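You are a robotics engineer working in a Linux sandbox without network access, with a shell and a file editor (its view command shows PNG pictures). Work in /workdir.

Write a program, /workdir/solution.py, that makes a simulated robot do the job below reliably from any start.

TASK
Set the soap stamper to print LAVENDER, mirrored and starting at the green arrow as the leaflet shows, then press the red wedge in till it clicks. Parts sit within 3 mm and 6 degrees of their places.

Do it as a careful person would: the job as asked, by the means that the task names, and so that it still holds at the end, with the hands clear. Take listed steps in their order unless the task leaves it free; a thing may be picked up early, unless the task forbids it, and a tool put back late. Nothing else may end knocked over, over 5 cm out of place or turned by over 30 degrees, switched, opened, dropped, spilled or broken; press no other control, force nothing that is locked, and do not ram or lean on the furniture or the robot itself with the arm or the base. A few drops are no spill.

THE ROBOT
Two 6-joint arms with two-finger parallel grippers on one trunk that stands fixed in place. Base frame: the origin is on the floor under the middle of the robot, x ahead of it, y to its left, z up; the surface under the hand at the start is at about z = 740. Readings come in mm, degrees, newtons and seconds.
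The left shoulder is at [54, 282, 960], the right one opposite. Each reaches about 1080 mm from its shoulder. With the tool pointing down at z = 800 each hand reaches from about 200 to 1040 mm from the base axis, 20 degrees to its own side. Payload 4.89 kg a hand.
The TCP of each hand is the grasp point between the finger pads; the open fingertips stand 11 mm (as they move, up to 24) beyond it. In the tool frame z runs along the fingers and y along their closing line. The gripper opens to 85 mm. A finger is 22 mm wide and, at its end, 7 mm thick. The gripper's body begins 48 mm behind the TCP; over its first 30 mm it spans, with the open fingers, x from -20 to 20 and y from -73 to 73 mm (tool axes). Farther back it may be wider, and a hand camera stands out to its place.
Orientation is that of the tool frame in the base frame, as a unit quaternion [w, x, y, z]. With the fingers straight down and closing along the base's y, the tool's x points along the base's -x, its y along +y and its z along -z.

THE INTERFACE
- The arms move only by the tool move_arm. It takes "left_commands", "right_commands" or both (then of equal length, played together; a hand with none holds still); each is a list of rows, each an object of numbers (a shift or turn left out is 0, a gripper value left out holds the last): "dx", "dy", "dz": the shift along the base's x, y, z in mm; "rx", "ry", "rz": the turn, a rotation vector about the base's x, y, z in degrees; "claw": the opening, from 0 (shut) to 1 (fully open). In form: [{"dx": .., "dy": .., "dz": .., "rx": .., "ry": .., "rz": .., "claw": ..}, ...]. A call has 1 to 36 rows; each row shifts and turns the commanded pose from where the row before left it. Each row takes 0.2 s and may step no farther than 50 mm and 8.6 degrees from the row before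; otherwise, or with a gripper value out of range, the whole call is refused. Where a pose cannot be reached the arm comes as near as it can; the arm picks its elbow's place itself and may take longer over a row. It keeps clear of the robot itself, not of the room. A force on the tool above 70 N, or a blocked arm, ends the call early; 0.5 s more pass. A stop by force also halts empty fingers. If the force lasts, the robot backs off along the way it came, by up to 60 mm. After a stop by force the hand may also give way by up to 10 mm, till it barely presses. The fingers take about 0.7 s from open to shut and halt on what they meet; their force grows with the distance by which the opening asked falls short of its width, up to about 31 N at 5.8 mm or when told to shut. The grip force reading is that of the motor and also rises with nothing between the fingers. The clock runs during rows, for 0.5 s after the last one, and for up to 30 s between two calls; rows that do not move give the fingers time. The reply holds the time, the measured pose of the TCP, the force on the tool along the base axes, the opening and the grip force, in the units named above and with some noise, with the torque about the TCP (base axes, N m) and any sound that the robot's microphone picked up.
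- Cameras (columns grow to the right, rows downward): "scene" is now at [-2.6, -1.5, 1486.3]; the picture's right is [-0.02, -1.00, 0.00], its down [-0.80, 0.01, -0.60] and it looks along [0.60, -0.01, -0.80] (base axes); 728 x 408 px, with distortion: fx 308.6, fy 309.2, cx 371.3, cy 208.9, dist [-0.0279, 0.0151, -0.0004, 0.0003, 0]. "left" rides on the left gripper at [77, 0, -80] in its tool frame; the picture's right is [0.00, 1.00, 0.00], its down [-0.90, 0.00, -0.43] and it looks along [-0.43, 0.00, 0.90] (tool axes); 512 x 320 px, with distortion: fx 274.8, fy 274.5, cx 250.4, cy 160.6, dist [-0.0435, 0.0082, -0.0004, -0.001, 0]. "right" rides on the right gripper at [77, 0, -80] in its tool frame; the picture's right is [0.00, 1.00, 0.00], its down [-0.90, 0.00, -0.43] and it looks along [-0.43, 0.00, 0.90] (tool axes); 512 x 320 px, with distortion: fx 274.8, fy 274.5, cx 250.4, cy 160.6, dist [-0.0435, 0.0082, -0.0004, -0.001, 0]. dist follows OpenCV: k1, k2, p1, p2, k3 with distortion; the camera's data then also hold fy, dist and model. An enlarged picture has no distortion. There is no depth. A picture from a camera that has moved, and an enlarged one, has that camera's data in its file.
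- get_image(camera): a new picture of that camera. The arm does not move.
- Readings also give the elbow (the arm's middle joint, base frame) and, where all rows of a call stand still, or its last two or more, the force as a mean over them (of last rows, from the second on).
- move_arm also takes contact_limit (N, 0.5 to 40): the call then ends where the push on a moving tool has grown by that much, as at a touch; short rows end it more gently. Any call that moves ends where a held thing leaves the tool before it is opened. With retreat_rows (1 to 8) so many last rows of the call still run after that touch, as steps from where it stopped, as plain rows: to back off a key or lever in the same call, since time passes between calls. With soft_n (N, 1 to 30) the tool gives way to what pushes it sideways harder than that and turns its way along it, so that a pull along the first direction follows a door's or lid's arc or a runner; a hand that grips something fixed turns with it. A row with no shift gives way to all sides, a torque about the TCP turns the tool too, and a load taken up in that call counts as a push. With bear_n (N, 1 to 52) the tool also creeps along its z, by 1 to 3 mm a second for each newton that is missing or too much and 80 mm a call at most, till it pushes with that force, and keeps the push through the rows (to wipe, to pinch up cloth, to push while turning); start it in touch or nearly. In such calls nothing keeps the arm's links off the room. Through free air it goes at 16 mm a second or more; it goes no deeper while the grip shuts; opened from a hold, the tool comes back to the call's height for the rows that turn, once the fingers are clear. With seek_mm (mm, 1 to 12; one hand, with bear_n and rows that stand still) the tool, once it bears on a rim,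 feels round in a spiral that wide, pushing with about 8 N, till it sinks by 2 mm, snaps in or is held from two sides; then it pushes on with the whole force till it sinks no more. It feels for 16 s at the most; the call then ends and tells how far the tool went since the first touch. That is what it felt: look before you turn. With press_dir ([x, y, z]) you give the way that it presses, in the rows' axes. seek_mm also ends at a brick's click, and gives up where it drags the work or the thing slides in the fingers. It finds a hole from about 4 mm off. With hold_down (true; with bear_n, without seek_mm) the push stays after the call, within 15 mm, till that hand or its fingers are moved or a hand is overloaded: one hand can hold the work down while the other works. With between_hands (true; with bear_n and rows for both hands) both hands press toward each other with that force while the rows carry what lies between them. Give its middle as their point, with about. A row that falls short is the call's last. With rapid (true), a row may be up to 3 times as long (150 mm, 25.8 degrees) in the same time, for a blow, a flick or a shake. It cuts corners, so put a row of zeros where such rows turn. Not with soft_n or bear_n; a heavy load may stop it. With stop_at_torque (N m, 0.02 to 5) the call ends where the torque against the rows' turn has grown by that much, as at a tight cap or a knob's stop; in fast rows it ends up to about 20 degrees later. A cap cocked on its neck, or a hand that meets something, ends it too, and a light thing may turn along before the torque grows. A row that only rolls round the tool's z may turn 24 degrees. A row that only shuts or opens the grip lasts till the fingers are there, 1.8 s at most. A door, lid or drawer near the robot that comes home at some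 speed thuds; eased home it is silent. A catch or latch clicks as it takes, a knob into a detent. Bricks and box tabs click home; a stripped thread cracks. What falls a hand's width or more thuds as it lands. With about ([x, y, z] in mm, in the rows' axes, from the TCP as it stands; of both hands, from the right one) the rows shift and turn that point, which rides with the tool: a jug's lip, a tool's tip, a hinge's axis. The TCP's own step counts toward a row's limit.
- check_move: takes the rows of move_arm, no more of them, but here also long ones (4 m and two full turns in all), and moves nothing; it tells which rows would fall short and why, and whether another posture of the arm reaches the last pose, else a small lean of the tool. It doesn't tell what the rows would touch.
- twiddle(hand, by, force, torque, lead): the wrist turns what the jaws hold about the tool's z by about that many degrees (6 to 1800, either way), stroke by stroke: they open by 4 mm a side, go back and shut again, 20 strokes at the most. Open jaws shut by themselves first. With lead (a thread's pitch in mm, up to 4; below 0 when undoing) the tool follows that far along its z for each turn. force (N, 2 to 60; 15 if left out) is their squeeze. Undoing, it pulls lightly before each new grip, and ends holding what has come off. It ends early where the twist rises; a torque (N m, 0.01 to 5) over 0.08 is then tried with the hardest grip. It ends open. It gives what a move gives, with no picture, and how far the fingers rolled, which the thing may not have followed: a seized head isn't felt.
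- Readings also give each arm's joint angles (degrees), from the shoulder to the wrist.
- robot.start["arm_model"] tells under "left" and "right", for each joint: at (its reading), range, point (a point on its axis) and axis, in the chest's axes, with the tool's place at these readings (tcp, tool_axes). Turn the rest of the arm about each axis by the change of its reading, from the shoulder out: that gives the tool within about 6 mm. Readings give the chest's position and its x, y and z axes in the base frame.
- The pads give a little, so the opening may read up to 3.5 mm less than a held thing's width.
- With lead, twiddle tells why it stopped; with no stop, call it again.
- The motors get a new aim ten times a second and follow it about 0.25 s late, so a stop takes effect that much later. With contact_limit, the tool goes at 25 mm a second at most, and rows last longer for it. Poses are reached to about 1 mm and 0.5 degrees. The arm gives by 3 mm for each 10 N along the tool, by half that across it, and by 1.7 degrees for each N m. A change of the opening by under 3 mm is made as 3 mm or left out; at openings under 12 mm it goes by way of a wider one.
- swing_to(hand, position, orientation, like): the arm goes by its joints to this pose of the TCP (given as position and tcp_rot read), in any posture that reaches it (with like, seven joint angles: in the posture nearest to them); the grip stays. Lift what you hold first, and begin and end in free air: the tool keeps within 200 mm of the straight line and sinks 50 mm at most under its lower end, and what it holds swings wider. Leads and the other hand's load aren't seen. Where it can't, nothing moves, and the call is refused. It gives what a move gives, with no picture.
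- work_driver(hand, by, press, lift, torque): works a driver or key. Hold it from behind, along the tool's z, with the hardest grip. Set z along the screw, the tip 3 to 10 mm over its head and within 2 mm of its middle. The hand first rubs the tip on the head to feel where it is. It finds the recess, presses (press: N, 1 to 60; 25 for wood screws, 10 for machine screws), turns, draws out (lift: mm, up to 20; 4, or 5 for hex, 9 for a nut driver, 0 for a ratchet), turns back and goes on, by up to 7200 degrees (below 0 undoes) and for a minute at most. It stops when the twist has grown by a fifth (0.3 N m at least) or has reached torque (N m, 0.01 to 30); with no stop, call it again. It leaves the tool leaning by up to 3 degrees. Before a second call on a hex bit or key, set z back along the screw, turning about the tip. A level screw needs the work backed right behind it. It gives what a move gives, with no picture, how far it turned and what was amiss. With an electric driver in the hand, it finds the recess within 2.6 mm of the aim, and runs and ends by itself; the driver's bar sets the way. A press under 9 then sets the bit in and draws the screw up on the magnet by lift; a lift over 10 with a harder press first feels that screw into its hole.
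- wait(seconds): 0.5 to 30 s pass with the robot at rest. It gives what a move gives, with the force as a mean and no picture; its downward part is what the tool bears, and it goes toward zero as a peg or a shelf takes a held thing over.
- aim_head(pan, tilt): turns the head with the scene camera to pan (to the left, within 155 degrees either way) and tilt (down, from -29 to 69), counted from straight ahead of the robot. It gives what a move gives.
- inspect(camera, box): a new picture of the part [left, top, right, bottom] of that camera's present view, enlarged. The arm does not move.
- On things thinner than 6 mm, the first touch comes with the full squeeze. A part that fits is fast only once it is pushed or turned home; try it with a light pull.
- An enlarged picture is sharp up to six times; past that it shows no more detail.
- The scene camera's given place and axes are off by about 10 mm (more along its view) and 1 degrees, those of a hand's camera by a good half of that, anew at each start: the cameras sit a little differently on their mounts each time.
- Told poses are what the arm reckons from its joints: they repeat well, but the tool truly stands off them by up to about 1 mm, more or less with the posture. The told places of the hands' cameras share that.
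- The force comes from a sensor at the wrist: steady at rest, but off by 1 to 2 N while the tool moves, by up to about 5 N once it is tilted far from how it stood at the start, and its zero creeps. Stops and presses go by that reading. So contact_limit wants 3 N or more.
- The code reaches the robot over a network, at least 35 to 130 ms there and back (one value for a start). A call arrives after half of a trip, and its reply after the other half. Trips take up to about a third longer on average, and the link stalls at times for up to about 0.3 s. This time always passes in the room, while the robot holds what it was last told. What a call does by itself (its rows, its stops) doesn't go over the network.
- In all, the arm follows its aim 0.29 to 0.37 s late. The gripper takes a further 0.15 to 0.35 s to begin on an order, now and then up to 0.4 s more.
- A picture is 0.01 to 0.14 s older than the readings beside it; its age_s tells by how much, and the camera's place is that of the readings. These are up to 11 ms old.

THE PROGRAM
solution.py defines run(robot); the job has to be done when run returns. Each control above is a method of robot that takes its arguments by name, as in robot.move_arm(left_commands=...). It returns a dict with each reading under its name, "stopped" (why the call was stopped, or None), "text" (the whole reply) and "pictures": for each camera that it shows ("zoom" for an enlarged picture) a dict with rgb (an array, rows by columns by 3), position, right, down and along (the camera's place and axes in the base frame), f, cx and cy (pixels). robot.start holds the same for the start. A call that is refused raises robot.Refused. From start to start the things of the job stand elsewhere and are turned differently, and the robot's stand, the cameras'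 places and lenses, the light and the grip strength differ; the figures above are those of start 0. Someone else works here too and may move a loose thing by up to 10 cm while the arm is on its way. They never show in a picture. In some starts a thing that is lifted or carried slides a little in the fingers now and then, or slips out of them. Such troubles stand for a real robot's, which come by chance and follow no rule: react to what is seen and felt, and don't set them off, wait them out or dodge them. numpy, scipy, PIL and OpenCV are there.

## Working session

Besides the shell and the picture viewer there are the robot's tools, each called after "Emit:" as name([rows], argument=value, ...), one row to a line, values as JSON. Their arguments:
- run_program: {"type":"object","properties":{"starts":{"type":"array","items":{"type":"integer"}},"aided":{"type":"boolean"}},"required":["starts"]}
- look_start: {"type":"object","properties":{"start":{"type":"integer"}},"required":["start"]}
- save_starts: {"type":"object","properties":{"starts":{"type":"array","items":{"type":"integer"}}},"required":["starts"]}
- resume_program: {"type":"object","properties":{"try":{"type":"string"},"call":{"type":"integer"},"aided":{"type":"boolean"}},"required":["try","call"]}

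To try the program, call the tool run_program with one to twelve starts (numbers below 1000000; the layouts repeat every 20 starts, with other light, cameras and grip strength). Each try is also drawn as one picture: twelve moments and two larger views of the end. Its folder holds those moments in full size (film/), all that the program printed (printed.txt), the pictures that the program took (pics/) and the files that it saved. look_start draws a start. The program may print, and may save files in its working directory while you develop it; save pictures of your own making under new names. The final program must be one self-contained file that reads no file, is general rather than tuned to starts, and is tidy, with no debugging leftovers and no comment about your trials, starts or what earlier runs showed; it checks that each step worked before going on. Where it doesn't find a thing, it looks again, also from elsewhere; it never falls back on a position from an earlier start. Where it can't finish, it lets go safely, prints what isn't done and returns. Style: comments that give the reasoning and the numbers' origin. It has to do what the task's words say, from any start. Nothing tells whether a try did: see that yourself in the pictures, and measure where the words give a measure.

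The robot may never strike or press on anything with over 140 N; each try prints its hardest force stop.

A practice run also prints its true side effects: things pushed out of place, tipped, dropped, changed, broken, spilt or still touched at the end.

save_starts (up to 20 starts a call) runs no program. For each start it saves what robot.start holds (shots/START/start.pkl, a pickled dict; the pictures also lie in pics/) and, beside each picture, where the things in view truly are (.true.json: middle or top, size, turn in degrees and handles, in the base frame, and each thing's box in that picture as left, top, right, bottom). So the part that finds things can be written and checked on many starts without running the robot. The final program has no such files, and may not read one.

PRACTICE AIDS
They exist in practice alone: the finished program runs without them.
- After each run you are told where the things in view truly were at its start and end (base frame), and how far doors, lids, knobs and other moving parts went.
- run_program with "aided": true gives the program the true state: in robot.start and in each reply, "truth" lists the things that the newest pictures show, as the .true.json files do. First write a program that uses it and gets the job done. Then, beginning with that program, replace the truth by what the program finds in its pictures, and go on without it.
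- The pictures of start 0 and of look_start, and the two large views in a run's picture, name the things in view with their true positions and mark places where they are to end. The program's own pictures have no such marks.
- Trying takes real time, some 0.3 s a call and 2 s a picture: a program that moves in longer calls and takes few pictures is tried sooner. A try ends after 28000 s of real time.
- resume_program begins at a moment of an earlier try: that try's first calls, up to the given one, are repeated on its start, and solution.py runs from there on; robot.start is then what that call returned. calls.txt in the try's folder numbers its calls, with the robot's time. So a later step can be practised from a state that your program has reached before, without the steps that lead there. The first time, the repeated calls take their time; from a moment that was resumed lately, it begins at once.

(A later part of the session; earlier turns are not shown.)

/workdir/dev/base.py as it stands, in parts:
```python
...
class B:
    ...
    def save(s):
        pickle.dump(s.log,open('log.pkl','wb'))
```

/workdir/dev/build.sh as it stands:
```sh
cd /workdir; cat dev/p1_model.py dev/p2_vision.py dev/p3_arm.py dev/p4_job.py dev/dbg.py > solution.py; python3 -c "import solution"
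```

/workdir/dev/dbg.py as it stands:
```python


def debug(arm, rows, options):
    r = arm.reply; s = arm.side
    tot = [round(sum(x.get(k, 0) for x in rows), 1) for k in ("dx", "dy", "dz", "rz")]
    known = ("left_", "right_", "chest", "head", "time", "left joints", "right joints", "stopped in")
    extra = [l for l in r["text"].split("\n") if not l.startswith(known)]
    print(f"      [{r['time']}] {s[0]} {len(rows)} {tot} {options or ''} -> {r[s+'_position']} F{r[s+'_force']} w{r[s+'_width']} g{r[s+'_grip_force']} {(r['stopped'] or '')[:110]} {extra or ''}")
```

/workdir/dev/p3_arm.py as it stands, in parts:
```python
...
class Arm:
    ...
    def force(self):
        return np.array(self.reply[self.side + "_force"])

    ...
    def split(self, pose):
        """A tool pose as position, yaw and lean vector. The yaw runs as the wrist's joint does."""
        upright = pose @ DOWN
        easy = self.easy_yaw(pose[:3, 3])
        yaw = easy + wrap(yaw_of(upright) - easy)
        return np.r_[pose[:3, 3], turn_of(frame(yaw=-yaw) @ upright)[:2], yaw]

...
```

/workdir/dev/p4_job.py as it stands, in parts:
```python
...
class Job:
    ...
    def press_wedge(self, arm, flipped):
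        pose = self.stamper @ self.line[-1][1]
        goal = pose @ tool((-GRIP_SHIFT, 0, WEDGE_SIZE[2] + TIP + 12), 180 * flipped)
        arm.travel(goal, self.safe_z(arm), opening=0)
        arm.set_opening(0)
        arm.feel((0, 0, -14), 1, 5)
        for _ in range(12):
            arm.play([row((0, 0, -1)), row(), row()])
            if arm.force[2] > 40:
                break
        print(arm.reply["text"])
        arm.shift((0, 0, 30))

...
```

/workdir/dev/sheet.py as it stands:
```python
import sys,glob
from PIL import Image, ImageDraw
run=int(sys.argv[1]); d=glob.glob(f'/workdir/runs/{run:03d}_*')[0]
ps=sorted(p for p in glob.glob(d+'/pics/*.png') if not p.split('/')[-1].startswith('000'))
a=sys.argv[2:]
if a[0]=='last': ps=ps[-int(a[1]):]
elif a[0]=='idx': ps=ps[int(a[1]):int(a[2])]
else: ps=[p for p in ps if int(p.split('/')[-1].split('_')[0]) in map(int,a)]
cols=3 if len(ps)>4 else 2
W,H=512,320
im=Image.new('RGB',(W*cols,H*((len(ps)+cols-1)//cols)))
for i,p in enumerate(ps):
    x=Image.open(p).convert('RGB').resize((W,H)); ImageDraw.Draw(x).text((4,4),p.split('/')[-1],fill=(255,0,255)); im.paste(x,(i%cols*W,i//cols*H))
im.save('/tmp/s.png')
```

Emit:
run_program(starts=[0])

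```text
start 0: the program ran to its end; ended at 497 s after 289 calls; force stops 0; side effects: none; picture: runs/011_start0/film.png
truly, at the start (base frame, mm): stamper block middle [525.0, -19.0, 763.0], turned 88.0 degrees; letter l block middle [539.0, 150.0, 761.0], turned -80.0 degrees; letter a block middle [576.0, 238.0, 761.0], turned -80.0 degrees; letter v block middle [546.0, -159.0, 761.0], turned -92.0 degrees; letter e block middle [525.0, 229.0, 761.0], turned -80.0 degrees; letter n block middle [598.0, -161.0, 761.0], turned -92.0 degrees; letter d block middle [583.0, 199.0, 761.0], turned -80.0 degrees; letter e block middle [590.0, 159.0, 761.0], turned -80.0 degrees; letter r block middle [595.0, -241.0, 761.0], turned -92.0 degrees; red wedge middle [543.0, -239.0, 759.0], turned -92.0 degrees; letter f block middle [532.0, 189.0, 761.0], turned -80.0 degrees; letter p block middle [597.0, -201.0, 761.0], turned -92.0 degrees; left type case middle [558.0, 194.0, 746.0], turned -80.0 degrees; letter y block middle [545.0, -199.0, 761.0], turned -92.0 degrees; right type case middle [571.0, -200.0, 746.0], turned -92.0 degrees; stamp leaflet middle [809.0, -19.0, 873.0], turned -103.0 degrees
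truly, at the end (base frame, mm): stamper block middle [525.0, -19.0, 763.0], turned 88.0 degrees; letter l block middle [527.0, 41.0, 789.0], turned 88.0 degrees; letter a block middle [526.0, 26.0, 789.0], turned 88.0 degrees; letter v block middle [526.0, 11.0, 789.0], turned 88.0 degrees; letter e block middle [525.0, -4.0, 789.0], turned 88.0 degrees; letter n block middle [525.0, -19.0, 789.0], turned 88.0 degrees; letter d block middle [524.0, -34.0, 789.0], turned 88.0 degrees; letter e block middle [524.0, -49.0, 789.0], turned 88.0 degrees; letter r block middle [523.0, -64.0, 789.0], turned 88.0 degrees; red wedge middle [523.0, -80.0, 788.0], turned 88.0 degrees; letter y block middle [545.0, -199.0, 761.0], turned -92.0 degrees; letter p block middle [597.0, -201.0, 761.0], turned -92.0 degrees; right type case middle [571.0, -200.0, 746.0], turned -92.0 degrees; letter f block middle [532.0, 189.0, 761.0], turned -80.0 degrees; left type case middle [558.0, 194.0, 746.0], turned -80.0 degrees; stamp leaflet middle [809.0, -19.0, 873.0], turned -103.0 degrees
 g21.2  
      [476.9] r 3 [0.0, 0.0, -1.0, 0.0]  -> [524.5, -85.9, 823.7] F[-1.1, -1.3, 7.4] w0.0 g21.1  
      [478.2] r 3 [0.0, 0.0, -1.0, 0.0]  -> [524.6, -85.8, 823.6] F[-2.0, -1.6, 9.9] w0.0 g20.4  
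      [479.5] r 3 [0.0, 0.0, -1.0, 0.0]  -> [524.7, -85.8, 823.6] F[-2.6, -1.6, 11.8] w0.0 g20.8  
      [480.9] r 3 [0.0, 0.0, -1.0, 0.0]  -> [524.8, -85.7, 823.4] F[-3.0, -2.1, 14.6] w0.0 g21.1  
      [482.2] r 3 [0.0, 0.0, -1.0, 0.0]  -> [524.2, -86.0, 822.8] F[-2.3, -3.1, 15.6] w0.0 g20.9  ['heard: snap']
      [483.5] r 3 [0.0, 0.0, -1.0, 0.0]  -> [524.3, -86.0, 822.8] F[-3.5, -2.7, 17.8] w0.0 g20.8  
      [484.8] r 3 [0.0, 0.0, -1.0, 0.0]  -> [524.3, -86.0, 822.8] F[-4.1, -3.0, 20.1] w0.0 g21.5  
      [486.2] r 3 [0.0, 0.0, -1.0, 0.0]  -> [524.4, -86.0, 822.7] F[-4.5, -3.4, 22.7] w0.0 g20.5  
      [487.5] r 3 [0.0, 0.0, -1.0, 0.0]  -> [524.5, -86.0, 822.7] F[-5.4, -3.7, 25.0] w0.0 g21.3  
      [488.8] r 3 [0.0, 0.0, -1.0, 0.0]  -> [524.6, -86.0, 822.7] F[-5.9, -4.4, 27.5] w0.0 g21.5  
time: 488.8
left_position: [524.3, 352.5, 959.2]
left_tcp_rot: [0.0, 0.001, 1.0, 0.002]
left_force: [0.7, -0.2, 0.5]
left_mean force: [0.51, -0.14, 0.67]
left_wrist_torque: [0.03, 0.08, 0.0]
left_width: 85.2
left_grip_force: 0.0
left_joint angles: [-8.2, 0.6, 0.0, 117.4, 117.9, 90.3, -8.3]
left_elbow: [65.0, 413.9, 1384.8]
right_position: [524.6, -86.0, 822.7]
right_tcp_rot: [0.003, -0.693, 0.721, -0.002]
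right_force: [-5.9, -4.4, 27.5]
right_mean force: [-5.74, -4.22, 27.23]
right_wrist_torque: [0.11, 0.14, 0.04]
right_width: 0.0
right_grip_force: 21.5
right_joint angles: [22.2, 25.3, 0.0, 110.5, 136.1, 90.1, -65.6]
right_elbow: [224.9, -345.0, 1343.9]
right joints allow a turn about the tool's z of: [240.0, -110.0]
chest position: [-0.7, 0.1, 959.9]
chest axes: [[1.0, 0.0, 0.0006], [0.0, 1.0, 0.0], [-0.0006, 0.0, 1.0]]
head pan, tilt: [-1.0, 52.9]
      [490.2] r 3 [0.0, 0.0, 30.0, 0.0]  -> [523.9, -85.9, 841.3] F[-0.1, 0.4, -0.4] w0.0 g24.5  
      [491.3] r 2 [0.0, 0.0, 4.7, 0.0]  -> [523.8, -86.1, 846.7] F[0.1, 0.1, -1.0] w0.0 g24.6  
      [493.2] r 6 [8.0, 94.2, 30.7, 0.4]  -> [532.1, 8.9, 877.5] F[1.2, -0.1, 1.2] w85.2 g0.1  
   stamper moved [ 0.08 -0.03  0.17] 0.04
   line L 0.16 -0.42 0.1 | A 0.24 0.02 -0.3 | V 0.20 -0.41 -0.1 | E 0.16 0.29 -0.1 | N 0.08 -0.34 0.1 | D 0.12 0.05 -0.4 | E 0.12 -0.41 0.5 | R -0.09 -0.12 -0.1 | wedge -0.67 -0.07 -0.2 |
      [497.3] r 15 [11.1, -343.7, 82.7, -87.9]  -> [543.6, -334.7, 960.1] F[-0.1, 0.4, -0.2] w85.2 g0.2
```

```bash
cd /workdir && grep -v '^      \[' runs/011_start0/printed.txt | cut -c1-200 | grep -E 'flipped|seated|slid|over' | head -60; sed -n '/wedge flipped/,/^time/p' runs/011_start0/printed.txt | cut -c1-200; python3 dev/sheet.py 11 last 9
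```

```text
L flipped True
   over [57.44  0.11 13.18] 58.0
   seated True [57.35 -0.09  1.58]
   slid [60.45 -0.07  2.08]
A flipped True
   over [42.59  0.47 12.83] 43.108492449439765
   seated True [42.6   0.17  0.43]
   slid [45.4   0.28  0.6 ]
V flipped False
   over [27.6  -0.32 13.25] 28.10278964736756
   seated True [28.2  -0.41  0.66]
   slid [30.1  -0.25  1.15]
E flipped True
   over [12.8   0.17 12.23] 12.953217348048732
   seated True [12.56  0.11  0.04]
   slid [15.36  0.12  0.72]
N flipped False
   over [-2.24 -0.49 13.53] -1.9464595026070919
   seated True [-2.34 -0.49  0.13]
   slid [ 0.65 -0.3   0.32]
D flipped True
   over [-17.36  -0.25  12.5 ] -16.925402095758827
   seated True [-17.56  -0.37   0.2 ]
   slid [-14.56  -0.35   0.8 ]
E flipped True
   over [-31.37  -0.28  12.53] -31.88641043509146
   seated True [-31.22  -0.24   0.32]
   slid [-29.57  -0.33   0.81]
R flipped False
   over [-4.649e+01  2.000e-02  1.299e+01] -46.793629295121605
   seated True [-46.69  -0.08  -0.21]
   slid [-44.69   0.08   0.29]
wedge flipped False
   over [-59.28  -0.07  12.78] -60.02591521975332
   seated True [-59.69   0.12   0.88]
wedge flipped False
      [434.4] r 27 [13.7, -239.9, -32.1, -180.2]  -> [544.4, -233.2, 845.1] F[0.0, 0.2, 0.2] w34.3 g0.0  
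      [436.0] r 4 [0.2, 0.7, -44.6, 0.3]  -> [543.7, -232.1, 799.8] F[0.4, -0.2, 0.2] w34.3 g0.1  
      [437.2] r 2 [0.5, -0.2, 0.6, -0.6]  -> [544.9, -232.0, 801.2] F[-0.3, 0.2, -0.3] w34.3 g0.0  
      [438.1] r 1 [-0.7, 0.0, 0.0, 0.0]  -> [543.7, -232.2, 801.1] F[-0.1, 0.2, 0.0] w34.3 g0.0  
      [440.0] r 6 [0.0, 0.0, -15.7, 0.0] {'contact_limit': 6} -> [544.2, -231.9, 785.2] F[-0.3, -0.1, 0.2] w34.3 g0.1  
   at grip [ 0.27 -0.28  0.19]
      [441.6] r 1 [0, 0, 0, 0]  -> [544.1, -231.9, 785.4] F[-0.1, -0.2, 0.3] w19.9 g30.9  
      [443.0] r 3 [0.0, 0.0, 9.0, 0.0]  -> [543.6, -232.1, 794.6] F[-0.5, -0.3, -1.3] w19.9 g30.6  
      [444.5] r 4 [0.0, 0.0, 51.2, 0.0]  -> [544.1, -232.1, 845.4] F[0.1, 0.0, -0.6] w19.9 g30.6  
      [450.5] r 26 [-19.3, 171.4, 0.5, 180.0]  -> [524.6, -61.6, 845.4] F[0.4, 0.2, -0.3] w19.9 g30.6  
   held change 1.0 [0.08 0.   0.04] [0.   0.17 0.45] foot in tool [-6.85  0.18 36.97]
   stamper moved [-0.69  0.19  0.31] 0.13
      [451.9] r 2 [-0.9, -25.5, 0.9, -0.0]  -> [523.8, -86.6, 846.7] F[0.0, 0.7, -0.1] w19.9 g30.8  
      [454.0] r 7 [0.0, 0.0, -19.4, 0.0] {'contact_limit': 5} -> [523.9, -87.5, 826.6] F[0.3, -0.1, 0.4] w19.9 g31.0  
   held change 1.0 [-0.02  0.   -0.07] [ 0.    0.17 -0.19] foot in tool [-6.83  0.18 37.03]
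   stamper moved [ 0.26 -0.07  0.12] -0.03
      [455.4] r 2 [-0.2, 0.4, 0.2, 0.1]  -> [523.9, -86.4, 826.6] F[-0.5, -0.4, 0.2] w19.9 g30.5  
   over [-59.28  -0.07  12.78] -60.02591521975332
      [459.3] r 16 [0.0, 0.0, -16.0, 0.0] {'contact_limit': 6} -> [523.7, -86.8, 814.7] F[-0.1, -0.8, 1.5] w19.9 g31.1 stopped in row 16 (right hand): the force on the tool changed by as much as was a
   seated True [-59.69   0.12   0.88]
      [460.7] r 1 [0, 0, 0, 0]  -> [523.7, -86.8, 814.7] F[-0.4, -0.3, 0.8] w30.0 g0.1  
      [461.8] r 2 [0.0, 0.0, 20.0, 0.0]  -> [523.2, -86.7, 834.7] F[-0.4, -0.1, -0.8] w30.0 g0.1  
      [462.9] r 2 [0.0, 0.0, 11.0, 0.0]  -> [523.2, -86.9, 845.5] F[0.2, 0.1, -0.8] w30.0 g0.1  
      [464.9] r 6 [8.0, 94.0, 32.1, 0.6]  -> [531.6, 7.6, 877.6] F[0.9, -1.1, 0.9] w85.2 g0.0  
   stamper moved [ 0.56 -0.12 -0.5 ] -0.1
   line L 0.04 -0.45 -0.2 | A 0.26 0.03 -0.2 | V 0.23 -0.39 -0.1 | E 0.20 0.30 -0.1 | N 0.10 -0.42 -0.0 | D 0.08 0.05 -0.1 | E 0.17 -0.43 0.4 | R -0.08 -0.08 0.1 | wedge -0.62 -0.31 -0.4 |
      [467.2] r 6 [-7.6, -93.6, -31.6, -0.8]  -> [524.0, -86.6, 846.2] F[0.1, 0.1, 0.4] w0.0 g25.4  
      [468.3] r 2 [-0.0, 0.6, -10.6, 0.0]  -> [523.9, -85.9, 835.5] F[0.2, 0.0, 0.3] w0.0 g24.9  
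      [469.2] r 1 [0, 0, 0, 0]  -> [523.8, -85.9, 835.5] F[0.1, 0.1, 0.4] w0.0 g25.1  
      [472.9] r 14 [0.0, 0.0, -14.0, 0.0] {'contact_limit': 5} -> [524.3, -85.9, 823.9] F[-0.6, -0.4, 1.0] w0.0 g24.8 stopped in row 14 (right hand): the force on the tool changed by as much as was as
      [474.2] r 3 [0.0, 0.0, -1.0, 0.0]  -> [524.3, -85.9, 823.8] F[-0.7, -0.8, 2.6] w0.0 g25.3  
      [475.5] r 3 [0.0, 0.0, -1.0, 0.0]  -> [524.4, -85.9, 823.8] F[-0.5, -1.2, 4.9] w0.0 g21.2  
      [476.9] r 3 [0.0, 0.0, -1.0, 0.0]  -> [524.5, -85.9, 823.7] F[-1.1, -1.3, 7.4] w0.0 g21.1  
      [478.2] r 3 [0.0, 0.0, -1.0, 0.0]  -> [524.6, -85.8, 823.6] F[-2.0, -1.6, 9.9] w0.0 g20.4  
      [479.5] r 3 [0.0, 0.0, -1.0, 0.0]  -> [524.7, -85.8, 823.6] F[-2.6, -1.6, 11.8] w0.0 g20.8  
      [480.9] r 3 [0.0, 0.0, -1.0, 0.0]  -> [524.8, -85.7, 823.4] F[-3.0, -2.1, 14.6] w0.0 g21.1  
      [482.2] r 3 [0.0, 0.0, -1.0, 0.0]  -> [524.2, -86.0, 822.8] F[-2.3, -3.1, 15.6] w0.0 g20.9  ['heard: snap']
      [483.5] r 3 [0.0, 0.0, -1.0, 0.0]  -> [524.3, -86.0, 822.8] F[-3.5, -2.7, 17.8] w0.0 g20.8  
      [484.8] r 3 [0.0, 0.0, -1.0, 0.0]  -> [524.3, -86.0, 822.8] F[-4.1, -3.0, 20.1] w0.0 g21.5  
      [486.2] r 3 [0.0, 0.0, -1.0, 0.0]  -> [524.4, -86.0, 822.7] F[-4.5, -3.4, 22.7] w0.0 g20.5  
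      [487.5] r 3 [0.0, 0.0, -1.0, 0.0]  -> [524.5, -86.0, 822.7] F[-5.4, -3.7, 25.0] w0.0 g21.3  
      [488.8] r 3 [0.0, 0.0, -1.0, 0.0]  -> [524.6, -86.0, 822.7] F[-5.9, -4.4, 27.5] w0.0 g21.5  
time: 488.8
```

View /tmp/s.png

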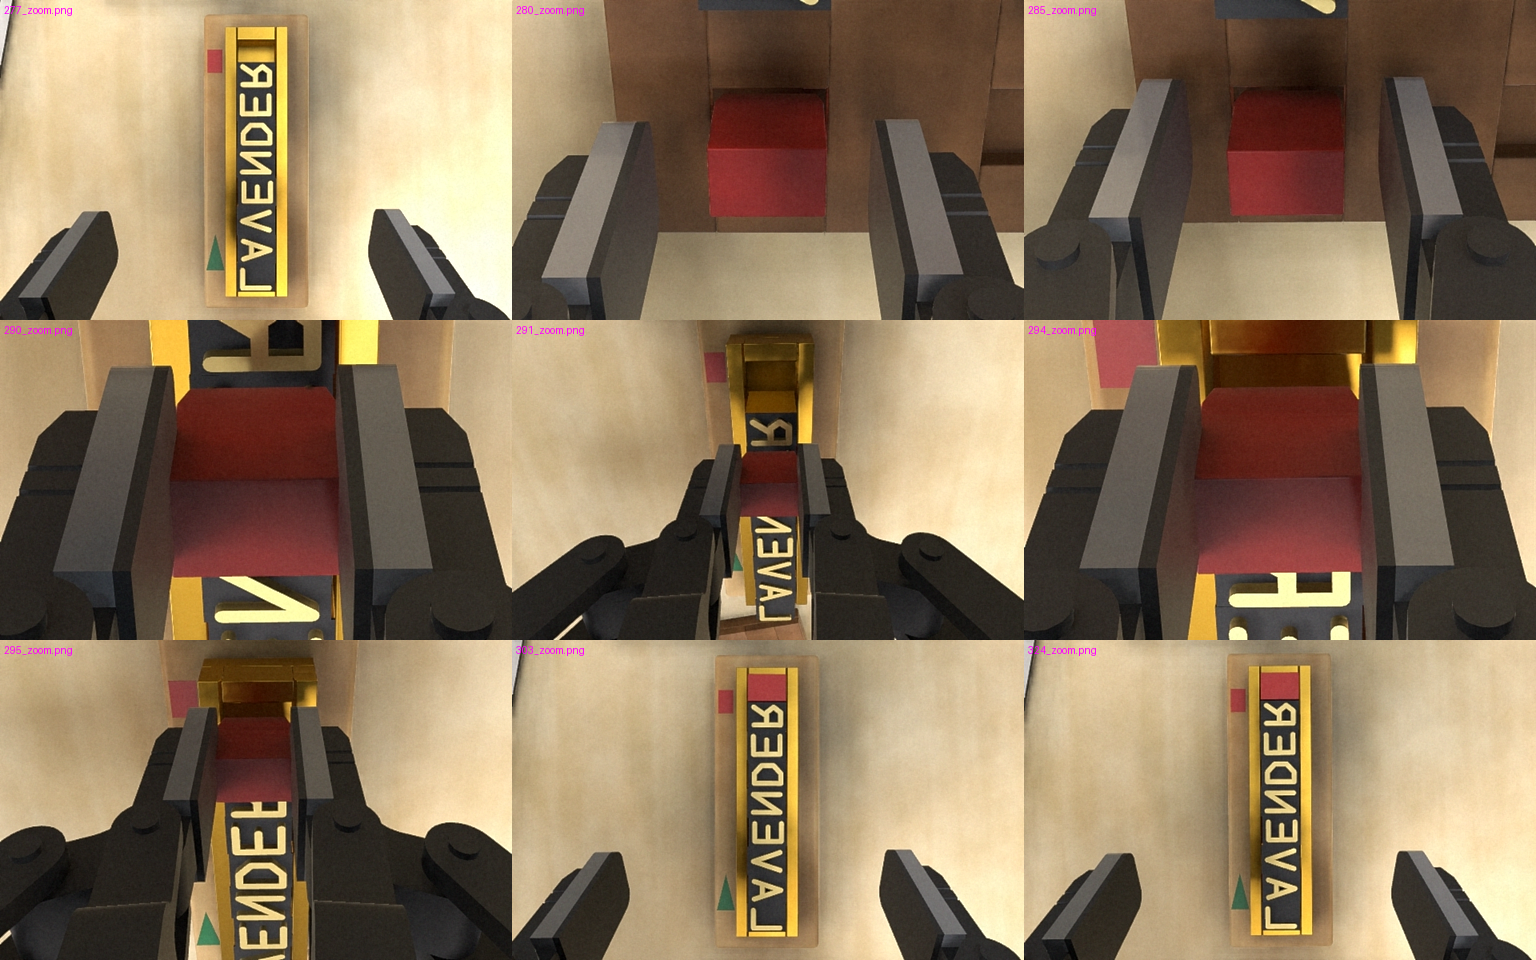

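View /workdir/runs/011_start0/film.png

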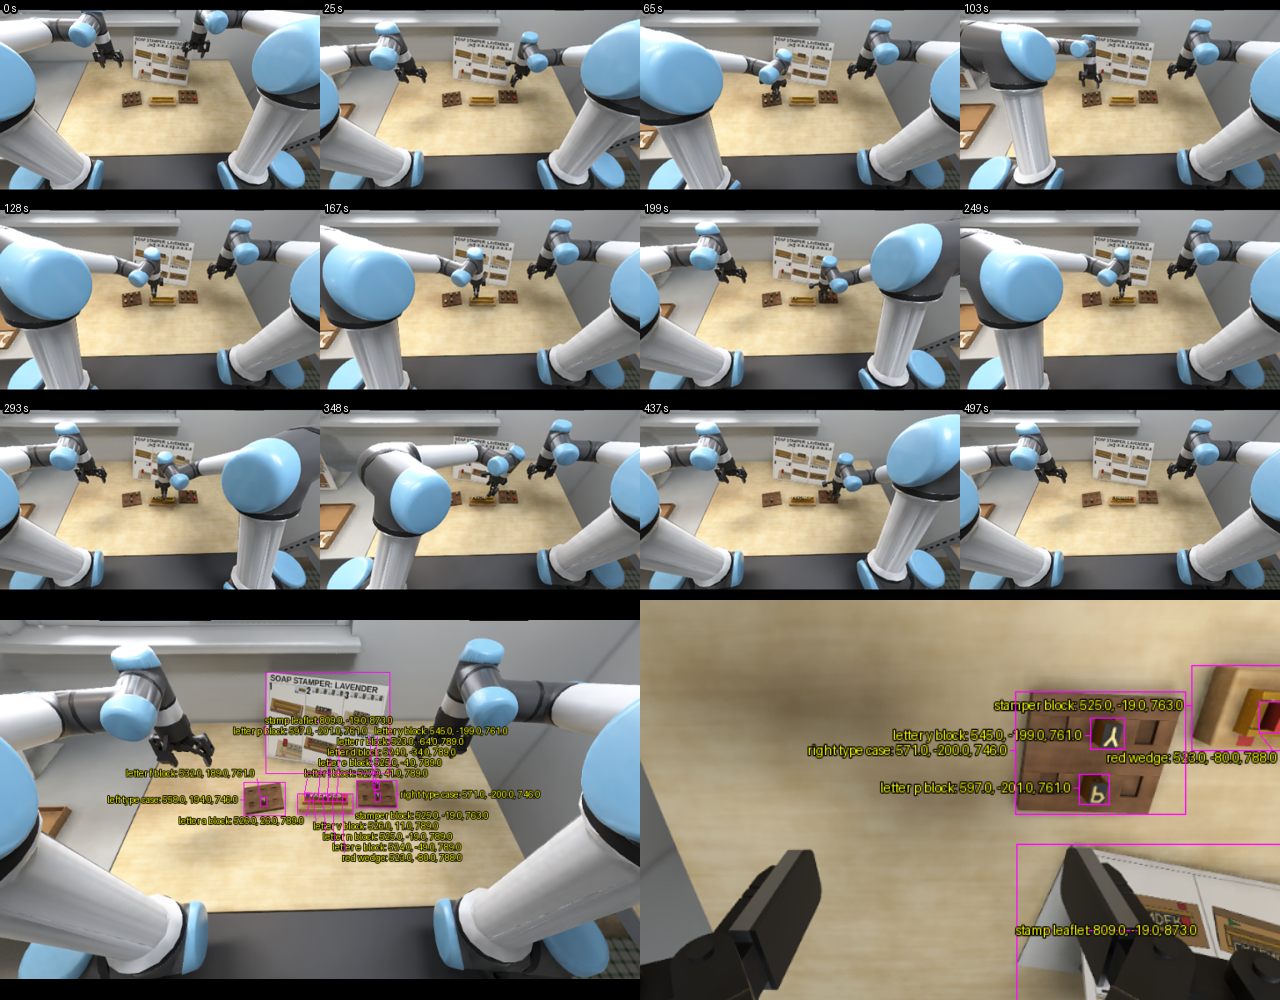

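```bash
cd /workdir && cat >> dev/dbg.py <<'EOF'


import builtins


def print(*args):
    with open("log.txt", "a") as log:
        builtins.print(*args, file=log)
    if str(args[0]).startswith(("Not done", "Done", "Trouble")):
        builtins.print(*args)
EOF
python3 - <<'EOF'
s=open('/workdir/dev/p4_job.py').read()
s=s.replace('''        if arm.force[2] > 40:''','''        if "snap" in arm.heard or arm.force[2] > 40:''').replace('''            if arm.force[2] > 40:''','''            if "snap" in arm.heard or arm.force[2] > 40:''')
s=s.replace('''        print(arm.reply["text"])
''','')
open('/workdir/dev/p4_job.py','w').write(s)
EOF
sh dev/build.sh
```

```text
(no output)
```

Emit:
run_program(starts=[1,2,3,4,5,6])

```text
start 1: the program ran to its end; ended at 120 s after 49 calls; force stops 0; side effects: none; picture: runs/012_start1/film.png
truly, at the start (base frame, mm): stamper block middle [532.0, -43.0, 763.0], turned -29.0 degrees; letter l block middle [522.0, 152.0, 761.0], turned -94.0 degrees; letter a block middle [580.0, 228.0, 761.0], turned -94.0 degrees; letter v block middle [528.0, -162.0, 761.0], turned -92.0 degrees; letter e block middle [528.0, 232.0, 761.0], turned -94.0 degrees; letter n block middle [580.0, -164.0, 761.0], turned -92.0 degrees; letter d block middle [577.0, 188.0, 761.0], turned -94.0 degrees; letter e block middle [574.0, 148.0, 761.0], turned -94.0 degrees; letter r block middle [577.0, -243.0, 761.0], turned -92.0 degrees; red wedge middle [525.0, -242.0, 759.0], turned -92.0 degrees; letter y block middle [527.0, -202.0, 761.0], turned -92.0 degrees; letter p block middle [578.0, -203.0, 761.0], turned -92.0 degrees; right type case middle [553.0, -203.0, 746.0], turned -92.0 degrees; stamp leaflet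 middle [787.0, -79.0, 873.0], turned -92.0 degrees; letter f block middle [525.0, 192.0, 761.0], turned -94.0 degrees; left type case middle [551.0, 190.0, 746.0], turned -94.0 degrees
truly, at the end (base frame, mm): stamper block middle [532.0, -43.0, 763.0], turned -29.0 degrees; letter l block middle [521.0, 152.0, 761.0], turned -94.0 degrees; letter a block middle [580.0, 228.0, 761.0], turned -94.0 degrees; letter v block middle [528.0, -162.0, 761.0], turned -92.0 degrees; letter e block middle [528.0, 232.0, 761.0], turned -94.0 degrees; letter n block middle [580.0, -164.0, 761.0], turned -92.0 degrees; letter d block middle [577.0, 188.0, 761.0], turned -94.0 degrees; letter e block middle [574.0, 148.0, 761.0], turned -94.0 degrees; letter r block middle [577.0, -243.0, 761.0], turned -92.0 degrees; red wedge middle [525.0, -242.0, 759.0], turned -92.0 degrees; letter f block middle [525.0, 192.0, 761.0], turned -94.0 degrees; left type case middle [551.0, 190.0, 746.0], turned -94.0 degrees; letter y block middle [527.0, -202.0, 761.0], turned -92.0 degrees; letter p block middle [578.0, -203.0, 761.0], turned -92.0 degrees; right type case middle [553.0, -203.0, 746.0], turned -92.0 degrees; stamp leaflet middle [787.0, -79.0, 873.0], turned -92.0 degrees
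Not done: the left arm was stopped: stopped in row 4 (left hand): the held thing left the tool; the commanded pose is now the measured one

start 2: the program ran to its end; ended at 6 s after 3 calls; force stops 0; side effects: none; picture: runs/012_start2/film.png
truly, at the start (base frame, mm): stamper block middle [561.0, 3.0, 763.0], turned 95.0 degrees; letter l block middle [536.0, 155.0, 761.0], turned -90.0 degrees; letter a block middle [588.0, 235.0, 761.0], turned -90.0 degrees; letter v block middle [548.0, -166.0, 761.0], turned -88.0 degrees; letter e block middle [536.0, 235.0, 761.0], turned -90.0 degrees; letter n block middle [600.0, -164.0, 761.0], turned -88.0 degrees; letter d block middle [588.0, 195.0, 761.0], turned -90.0 degrees; letter e block middle [588.0, 155.0, 761.0], turned -90.0 degrees; letter r block middle [604.0, -244.0, 761.0], turned -88.0 degrees; red wedge middle [552.0, -246.0, 759.0], turned -88.0 degrees; letter y block middle [550.0, -206.0, 761.0], turned -88.0 degrees; letter p block middle [602.0, -204.0, 761.0], turned -88.0 degrees; right type case middle [576.0, -205.0, 746.0], turned -88.0 degrees; letter f block middle [536.0, 195.0, 761.0], turned -90.0 degrees; left type case middle [562.0, 195.0, 746.0], turned -90.0 degrees; stamp leaflet middle [812.0, 39.0, 873.0], turned -85.0 degrees
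truly, at the end (base frame, mm): stamper block middle [561.0, 3.0, 763.0], turned 95.0 degrees; letter l block middle [536.0, 155.0, 761.0], turned -90.0 degrees; letter a block middle [588.0, 235.0, 761.0], turned -90.0 degrees; letter v block middle [548.0, -166.0, 761.0], turned -88.0 degrees; letter e block middle [536.0, 235.0, 761.0], turned -90.0 degrees; letter n block middle [600.0, -164.0, 761.0], turned -88.0 degrees; letter d block middle [588.0, 195.0, 761.0], turned -90.0 degrees; letter e block middle [588.0, 155.0, 761.0], turned -90.0 degrees; letter r block middle [604.0, -244.0, 761.0], turned -88.0 degrees; red wedge middle [552.0, -246.0, 759.0], turned -88.0 degrees; letter f block middle [536.0, 195.0, 761.0], turned -90.0 degrees; left type case middle [562.0, 195.0, 746.0], turned -90.0 degrees; stamp leaflet middle [812.0, 39.0, 873.0], turned -85.0 degrees; letter p block middle [602.0, -204.0, 761.0], turned -88.0 degrees; letter y block middle [550.0, -206.0, 761.0], turned -88.0 degrees; right type case middle [576.0, -205.0, 746.0], turned -88.0 degrees
Not done: no letters to be seen at the case

start 3: the program ran to its end; ended at 51 s after 20 calls; force stops 0; side effects: none; picture: runs/012_start3/film.png
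truly, at the start (base frame, mm): stamper block middle [570.0, -30.0, 763.0], turned 122.0 degrees; letter l block middle [533.0, 148.0, 761.0], turned -83.0 degrees; letter a block middle [574.0, 234.0, 761.0], turned -83.0 degrees; letter v block middle [529.0, -171.0, 761.0], turned -85.0 degrees; letter e block middle [523.0, 227.0, 761.0], turned -83.0 degrees; letter n block middle [580.0, -166.0, 761.0], turned -85.0 degrees; letter d block middle [579.0, 194.0, 761.0], turned -83.0 degrees; letter e block middle [584.0, 154.0, 761.0], turned -83.0 degrees; letter r block middle [587.0, -246.0, 761.0], turned -85.0 degrees; red wedge middle [536.0, -250.0, 759.0], turned -85.0 degrees; stamp leaflet middle [790.0, -65.0, 873.0], turned -95.0 degrees; letter p block middle [584.0, -206.0, 761.0], turned -85.0 degrees; letter y block middle [532.0, -211.0, 761.0], turned -85.0 degrees; right type case middle [558.0, -208.0, 746.0], turned -85.0 degrees; letter f block middle [528.0, 188.0, 761.0], turned -83.0 degrees; left type case middle [553.0, 191.0, 746.0], turned -83.0 degrees
truly, at the end (base frame, mm): stamper block middle [570.0, -30.0, 763.0], turned 122.0 degrees; letter l block middle [533.0, 148.0, 761.0], turned -83.0 degrees; letter a block middle [574.0, 234.0, 761.0], turned -83.0 degrees; letter v block middle [529.0, -171.0, 761.0], turned -85.0 degrees; letter e block middle [523.0, 227.0, 761.0], turned -83.0 degrees; letter n block middle [580.0, -166.0, 761.0], turned -85.0 degrees; letter d block middle [579.0, 194.0, 761.0], turned -83.0 degrees; letter e block middle [584.0, 154.0, 761.0], turned -83.0 degrees; letter r block middle [587.0, -246.0, 761.0], turned -85.0 degrees; red wedge middle [536.0, -250.0, 759.0], turned -85.0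 degrees; letter p block middle [584.0, -206.0, 761.0], turned -85.0 degrees; stamp leaflet middle [790.0, -65.0, 873.0], turned -95.0 degrees; letter y block middle [532.0, -211.0, 761.0], turned -85.0 degrees; right type case middle [558.0, -208.0, 746.0], turned -85.0 degrees; letter f block middle [528.0, 188.0, 761.0], turned -83.0 degrees; left type case middle [553.0, 191.0, 746.0], turned -83.0 degrees
Not done: no letters to be seen at the case

start 4: the program ran to its end; ended at 50 s after 20 calls; force stops 0; side effects: none; picture: runs/012_start4/film.png
truly, at the start (base frame, mm): stamper block middle [595.0, -106.0, 763.0], turned -85.0 degrees; letter l block middle [588.0, 51.0, 761.0], turned -77.0 degrees; letter a block middle [621.0, 141.0, 761.0], turned -77.0 degrees; letter v block middle [599.0, -256.0, 761.0], turned -92.0 degrees; letter e block middle [570.0, 129.0, 761.0], turned -77.0 degrees; letter n block middle [651.0, -258.0, 761.0], turned -92.0 degrees; letter d block middle [630.0, 102.0, 761.0], turned -77.0 degrees; letter e block middle [639.0, 63.0, 761.0], turned -77.0 degrees; letter r block middle [648.0, -338.0, 761.0], turned -92.0 degrees; red wedge middle [596.0, -336.0, 759.0], turned -92.0 degrees; letter f block middle [579.0, 90.0, 761.0], turned -77.0 degrees; left type case middle [604.0, 96.0, 746.0], turned -77.0 degrees; letter y block middle [597.0, -296.0, 761.0], turned -92.0 degrees; letter p block middle [649.0, -298.0, 761.0], turned -92.0 degrees; right type case middle [623.0, -297.0, 746.0], turned -92.0 degrees; stamp leaflet middle [838.0, -81.0, 873.0], turned -87.0 degrees
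truly, at the end (base frame, mm): stamper block middle [595.0, -106.0, 763.0], turned -85.0 degrees; letter l block middle [588.0, 51.0, 761.0], turned -77.0 degrees; letter a block middle [621.0, 141.0, 761.0], turned -77.0 degrees; letter v block middle [599.0, -256.0, 761.0], turned -92.0 degrees; letter e block middle [570.0, 129.0, 761.0], turned -77.0 degrees; letter n block middle [651.0, -258.0, 761.0], turned -92.0 degrees; letter d block middle [630.0, 102.0, 761.0], turned -77.0 degrees; letter e block middle [639.0, 63.0, 761.0], turned -77.0 degrees; letter r block middle [648.0, -338.0, 761.0], turned -92.0 degrees; red wedge middle [596.0, -336.0, 759.0], turned -92.0 degrees; stamp leaflet middle [838.0, -81.0, 873.0], turned -87.0 degrees; letter y block middle [597.0, -296.0, 761.0], turned -92.0 degrees; letter f block middle [579.0, 90.0, 761.0], turned -77.0 degrees; letter p block middle [649.0, -298.0, 761.0], turned -92.0 degrees; right type case middle [623.0, -297.0, 746.0], turned -92.0 degrees; left type case middle [604.0, 96.0, 746.0], turned -77.0 degrees
Not done: no letters to be seen at the case

start 5: the program ran to its end; ended at 104 s after 35 calls; force stops 0; side effects: none; picture: runs/012_start5/film.png
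truly, at the start (base frame, mm): stamper block middle [657.0, 15.0, 763.0], turned 48.0 degrees; letter l block middle [625.0, 211.0, 761.0], turned -92.0 degrees; letter a block middle [680.0, 289.0, 761.0], turned -92.0 degrees; letter v block middle [626.0, -120.0, 761.0], turned -89.0 degrees; letter e block middle [628.0, 291.0, 761.0], turned -92.0 degrees; letter n block middle [678.0, -119.0, 761.0], turned -89.0 degrees; letter d block middle [679.0, 249.0, 761.0], turned -92.0 degrees; letter e block middle [677.0, 209.0, 761.0], turned -92.0 degrees; letter r block middle [680.0, -199.0, 761.0], turned -89.0 degrees; red wedge middle [628.0, -200.0, 759.0], turned -89.0 degrees; letter y block middle [627.0, -160.0, 761.0], turned -89.0 degrees; letter p block middle [679.0, -159.0, 761.0], turned -89.0 degrees; right type case middle [653.0, -159.0, 746.0], turned -89.0 degrees; letter f block middle [627.0, 251.0, 761.0], turned -92.0 degrees; left type case middle [653.0, 250.0, 746.0], turned -92.0 degrees
truly, at the end (base frame, mm): stamper block middle [657.0, 15.0, 763.0], turned 48.0 degrees; letter l block middle [625.0, 211.0, 761.0], turned -92.0 degrees; letter a block middle [680.0, 289.0, 761.0], turned -92.0 degrees; letter v block middle [626.0, -120.0, 761.0], turned -89.0 degrees; letter e block middle [628.0, 291.0, 761.0], turned -92.0 degrees; letter n block middle [678.0, -119.0, 761.0], turned -89.0 degrees; letter d block middle [679.0, 249.0, 761.0], turned -92.0 degrees; letter e block middle [677.0, 209.0, 761.0], turned -92.0 degrees; letter r block middle [680.0, -199.0, 761.0], turned -89.0 degrees; red wedge middle [628.0, -200.0, 759.0], turned -89.0 degrees; stamp leaflet middle [893.0, 43.0, 873.0], turned -79.0 degrees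; letter y block middle [627.0, -160.0, 761.0], turned -89.0 degrees; letter p block middle [679.0, -159.0, 761.0], turned -89.0 degrees; right type case middle [653.0, -159.0, 746.0], turned -89.0 degrees; letter f block middle [627.0, 251.0, 761.0], turned -92.0 degrees; left type case middle [653.0, 250.0, 746.0], turned -92.0 degrees
Not done: the left arm fell short of [ 708.   -4. 1003.]

start 6: the program ran to its end; ended at 31 s after 16 calls; force stops 0; side effects: none; picture: runs/012_start6/film.png
truly, at the start (base frame, mm): stamper block middle [558.0, -14.0, 763.0], turned 50.0 degrees; letter l block middle [549.0, 158.0, 761.0], turned -88.0 degrees; letter a block middle [598.0, 240.0, 761.0], turned -88.0 degrees; letter v block middle [547.0, -167.0, 761.0], turned -97.0 degrees; letter e block middle [546.0, 238.0, 761.0], turned -88.0 degrees; letter n block middle [598.0, -173.0, 761.0], turned -97.0 degrees; letter d block middle [599.0, 200.0, 761.0], turned -88.0 degrees; letter e block middle [601.0, 160.0, 761.0], turned -88.0 degrees; letter r block middle [589.0, -252.0, 761.0], turned -97.0 degrees; red wedge middle [537.0, -246.0, 759.0], turned -97.0 degrees; letter y block middle [542.0, -207.0, 761.0], turned -97.0 degrees; letter p block middle [593.0, -213.0, 761.0], turned -97.0 degrees; right type case middle [568.0, -210.0, 746.0], turned -97.0 degrees; stamp leaflet middle [827.0, -38.0, 873.0], turned -80.0 degrees; letter f block middle [547.0, 198.0, 761.0], turned -88.0 degrees; left type case middle [573.0, 199.0, 746.0], turned -88.0 degrees
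truly, at the end (base frame, mm): stamper block middle [558.0, -14.0, 763.0], turned 50.0 degrees; letter l block middle [549.0, 158.0, 761.0], turned -88.0 degrees; letter a block middle [598.0, 240.0, 761.0], turned -88.0 degrees; letter v block middle [547.0, -167.0, 761.0], turned -97.0 degrees; letter e block middle [546.0, 238.0, 761.0], turned -88.0 degrees; letter n block middle [598.0, -173.0, 761.0], turned -97.0 degrees; letter d block middle [599.0, 200.0, 761.0], turned -88.0 degrees; letter e block middle [601.0, 160.0, 761.0], turned -88.0 degrees; letter r block middle [589.0, -252.0, 761.0], turned -97.0 degrees; red wedge middle [537.0, -246.0, 759.0], turned -97.0 degrees; letter p block middle [593.0, -213.0, 761.0], turned -97.0 degrees; letter y block middle [542.0, -207.0, 761.0], turned -97.0 degrees; right type case middle [568.0, -210.0, 746.0], turned -97.0 degrees; letter f block middle [547.0, 198.0, 761.0], turned -88.0 degrees; left type case middle [573.0, 199.0, 746.0], turned -88.0 degrees; stamp leaflet middle [827.0, -38.0, 873.0], turned -80.0 degrees
Not done: the views of the case don't agree
```

```bash
cd /workdir; ls runs/012_start1; for k in 1 2 3 4 5 6; do echo "== $k"; grep -v '^      \[' runs/012_start$k/log.txt | cut -c1-160; done; tail -8 runs/012_start1/log.txt | cut -c1-250;  tail -4 runs/012_start5/log.txt | cut -c1-250
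cat > dev/sheet.py <<'EOF'
import sys,glob
from PIL import Image, ImageDraw
# usage: sheet.py RUN_startK:SEL ...   SEL = -n (last n) | a..b (index range) | list of numbers
ps=[]
for a in sys.argv[1:]:
    run,sel=a.split(':'); r,k=run.split('_')
    d=f'/workdir/runs/{int(r):03d}_start{k}'
    q=sorted(p for p in glob.glob(d+'/pics/*.png') if not p.split('/')[-1].startswith('000'))
    if sel.startswith('-'): ps+=q[int(sel):]
    elif '..' in sel: i,j=sel.split('..'); ps+=q[int(i):int(j)]
    else: ps+=[p for p in q if int(p.split('/')[-1].split('_')[0]) in map(int,sel.split(','))]
cols=3 if len(ps)>4 else min(2,len(ps))
W,H=512,320
im=Image.new('RGB',(W*cols,H*((len(ps)+cols-1)//cols)))
for i,p in enumerate(ps):
    x=Image.open(p).convert('RGB').resize((W,H)); ImageDraw.Draw(x).text((4,4),p.split('/')[-3][4:]+' '+p.split('/')[-1],fill=(255,0,255)); im.paste(x,(i%cols*W,i//cols*H))
im.save('/tmp/s.png')
EOF
python3 dev/sheet.py 12_2:-1 12_3:-1 12_4:-1 12_6:-6
```

```text
calls.txt
film
film.png
log.txt
pics
printed.txt
solution.py
== 1
right camera: 18 sightings fit to 0.41 px [-2.01 -8.7   6.39] [-0.25  0.27 -0.66] 774.1631876524572
right camera: 25 sightings fit to 0.09 px [-1.74 -8.97  7.46] [-0.28  0.22 -0.4 ] 774.5704768797864
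right case holds: R P N V Y wedge
left camera: 30 sightings fit to 0.14 px [-1.55  0.91 -1.98] [0.23 0.64 0.37] 775.15105158929
left camera: 30 sightings fit to 0.16 px [-1.54  0.95 -1.97] [0.25 0.64 0.38] 775.0792029850433
left case holds: E E F D A L
stamper at [530.8 -44.2 776.6] turned by -29.1
L flipped False
   at grip [-0.23 -0.43  0.03]
Not done: the left arm was stopped: stopped in row 4 (left hand): the held thing left the tool; the commanded pose is now the measured one
== 2
Not done: no letters to be seen at the case
== 3
right camera: 25 sightings fit to 0.13 px [1.45 1.15 0.27] [-0.36 -0.11 -0.23] 774.4431049849214
right camera: 25 sightings fit to 0.12 px [1.5  1.18 0.26] [-0.35 -0.12 -0.23] 774.4093314845009
right case holds: R N P Y V wedge
Not done: no letters to be seen at the case
== 4
right camera: 25 sightings fit to 0.19 px [-4.24  0.91 -1.32] [-0.13  0.64 -0.48] 774.8759630007365
right camera: 25 sightings fit to 0.18 px [-4.26  0.83 -1.5 ] [-0.16  0.65 -0.49] 774.824149795662
right case holds: R N P V Y wedge
Not done: no letters to be seen at the case
== 5
right camera: 14 sightings fit to 0.41 px [ 5.61 -9.91  3.31] [ 0.28 -0.32 -0.41] 774.6354232566872
right camera: 20 sightings fit to 0.13 px [  4.84 -10.18   3.44] [ 0.24 -0.09 -0.34] 775.0677577088945
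right case holds: R N P Y V wedge
left camera: 24 sightings fit to 0.27 px [ 6.98 -1.48  1.96] [-0.11  0.   -0.29] 774.9355860624987
left camera: 25 sightings fit to 0.19 px [ 6.99 -1.86  2.21] [-0.2  -0.   -0.23] 774.9666355861004
left case holds: E E A F D L
Not done: the left arm fell short of [ 708.   -4. 1003.]
== 6
right camera: 11 sightings fit to 0.32 px [0.41 2.36 7.84] [0.43 0.78 0.03] 773.9350442781177
Not done: the views of the case don't agree
      [112.4] l 1 [-0.7, 0.1, 0.0, 0.0]  -> [521.8, 157.7, 804.6] F[-0.3, 1.0, -0.1] w33.9 g0.1  
      [113.3] l 1 [0.6, -0.0, 0.0, 0.0]  -> [521.8, 157.7, 804.6] F[0.0, 0.9, -0.1] w33.9 g0.2  
      [115.4] l 7 [0.0, 0.0, -19.2, 0.0] {'contact_limit': 6} -> [522.1, 157.6, 785.1] F[-0.3, 0.6, 0.4] w33.9 g0.1  
   at grip [-0.23 -0.43  0.03]
      [116.9] l 1 [0, 0, 0, 0]  -> [522.1, 157.6, 785.2] F[-0.5, 0.6, 0.7] w20.0 g31.0  
      [118.2] l 3 [0.0, 0.0, 9.0, 0.0]  -> [523.1, 157.4, 794.9] F[-0.4, 0.7, -0.2] w20.0 g30.4  
      [119.8] l 4 [0.0, 0.0, 50.6, 0.0]  -> [522.4, 157.6, 844.9] F[0.0, 0.9, 0.3] w0.0 g25.1 stopped in row 4 (left hand): the held thing left the tool; the commanded pose is now the measured one 
Not done: the left arm was stopped: stopped in row 4 (left hand): the held thing left the tool; the commanded pose is now the measured one
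left case holds: E E A F D L
      [101.2] l 2 [0.0, 0.0, 6.9, -0.0]  -> [687.2, 239.6, 845.4] F[-1.2, 0.0, -0.6] w85.2 g0.1  
      [104.0] l 12 [21.0, -244.8, 157.4, -18.6]  -> [705.5, 14.5, 989.3] F[-1.5, 0.8, -0.4] w85.2 g0.2  ['left hand out of reach, approached as far as the arm can: row 10 (row 10: joint 3 at its end (1 is at the shoulder); short by 9.0 mm and 1.0 deg
Not done: the left arm fell short of [ 708.   -4. 1003.]
```

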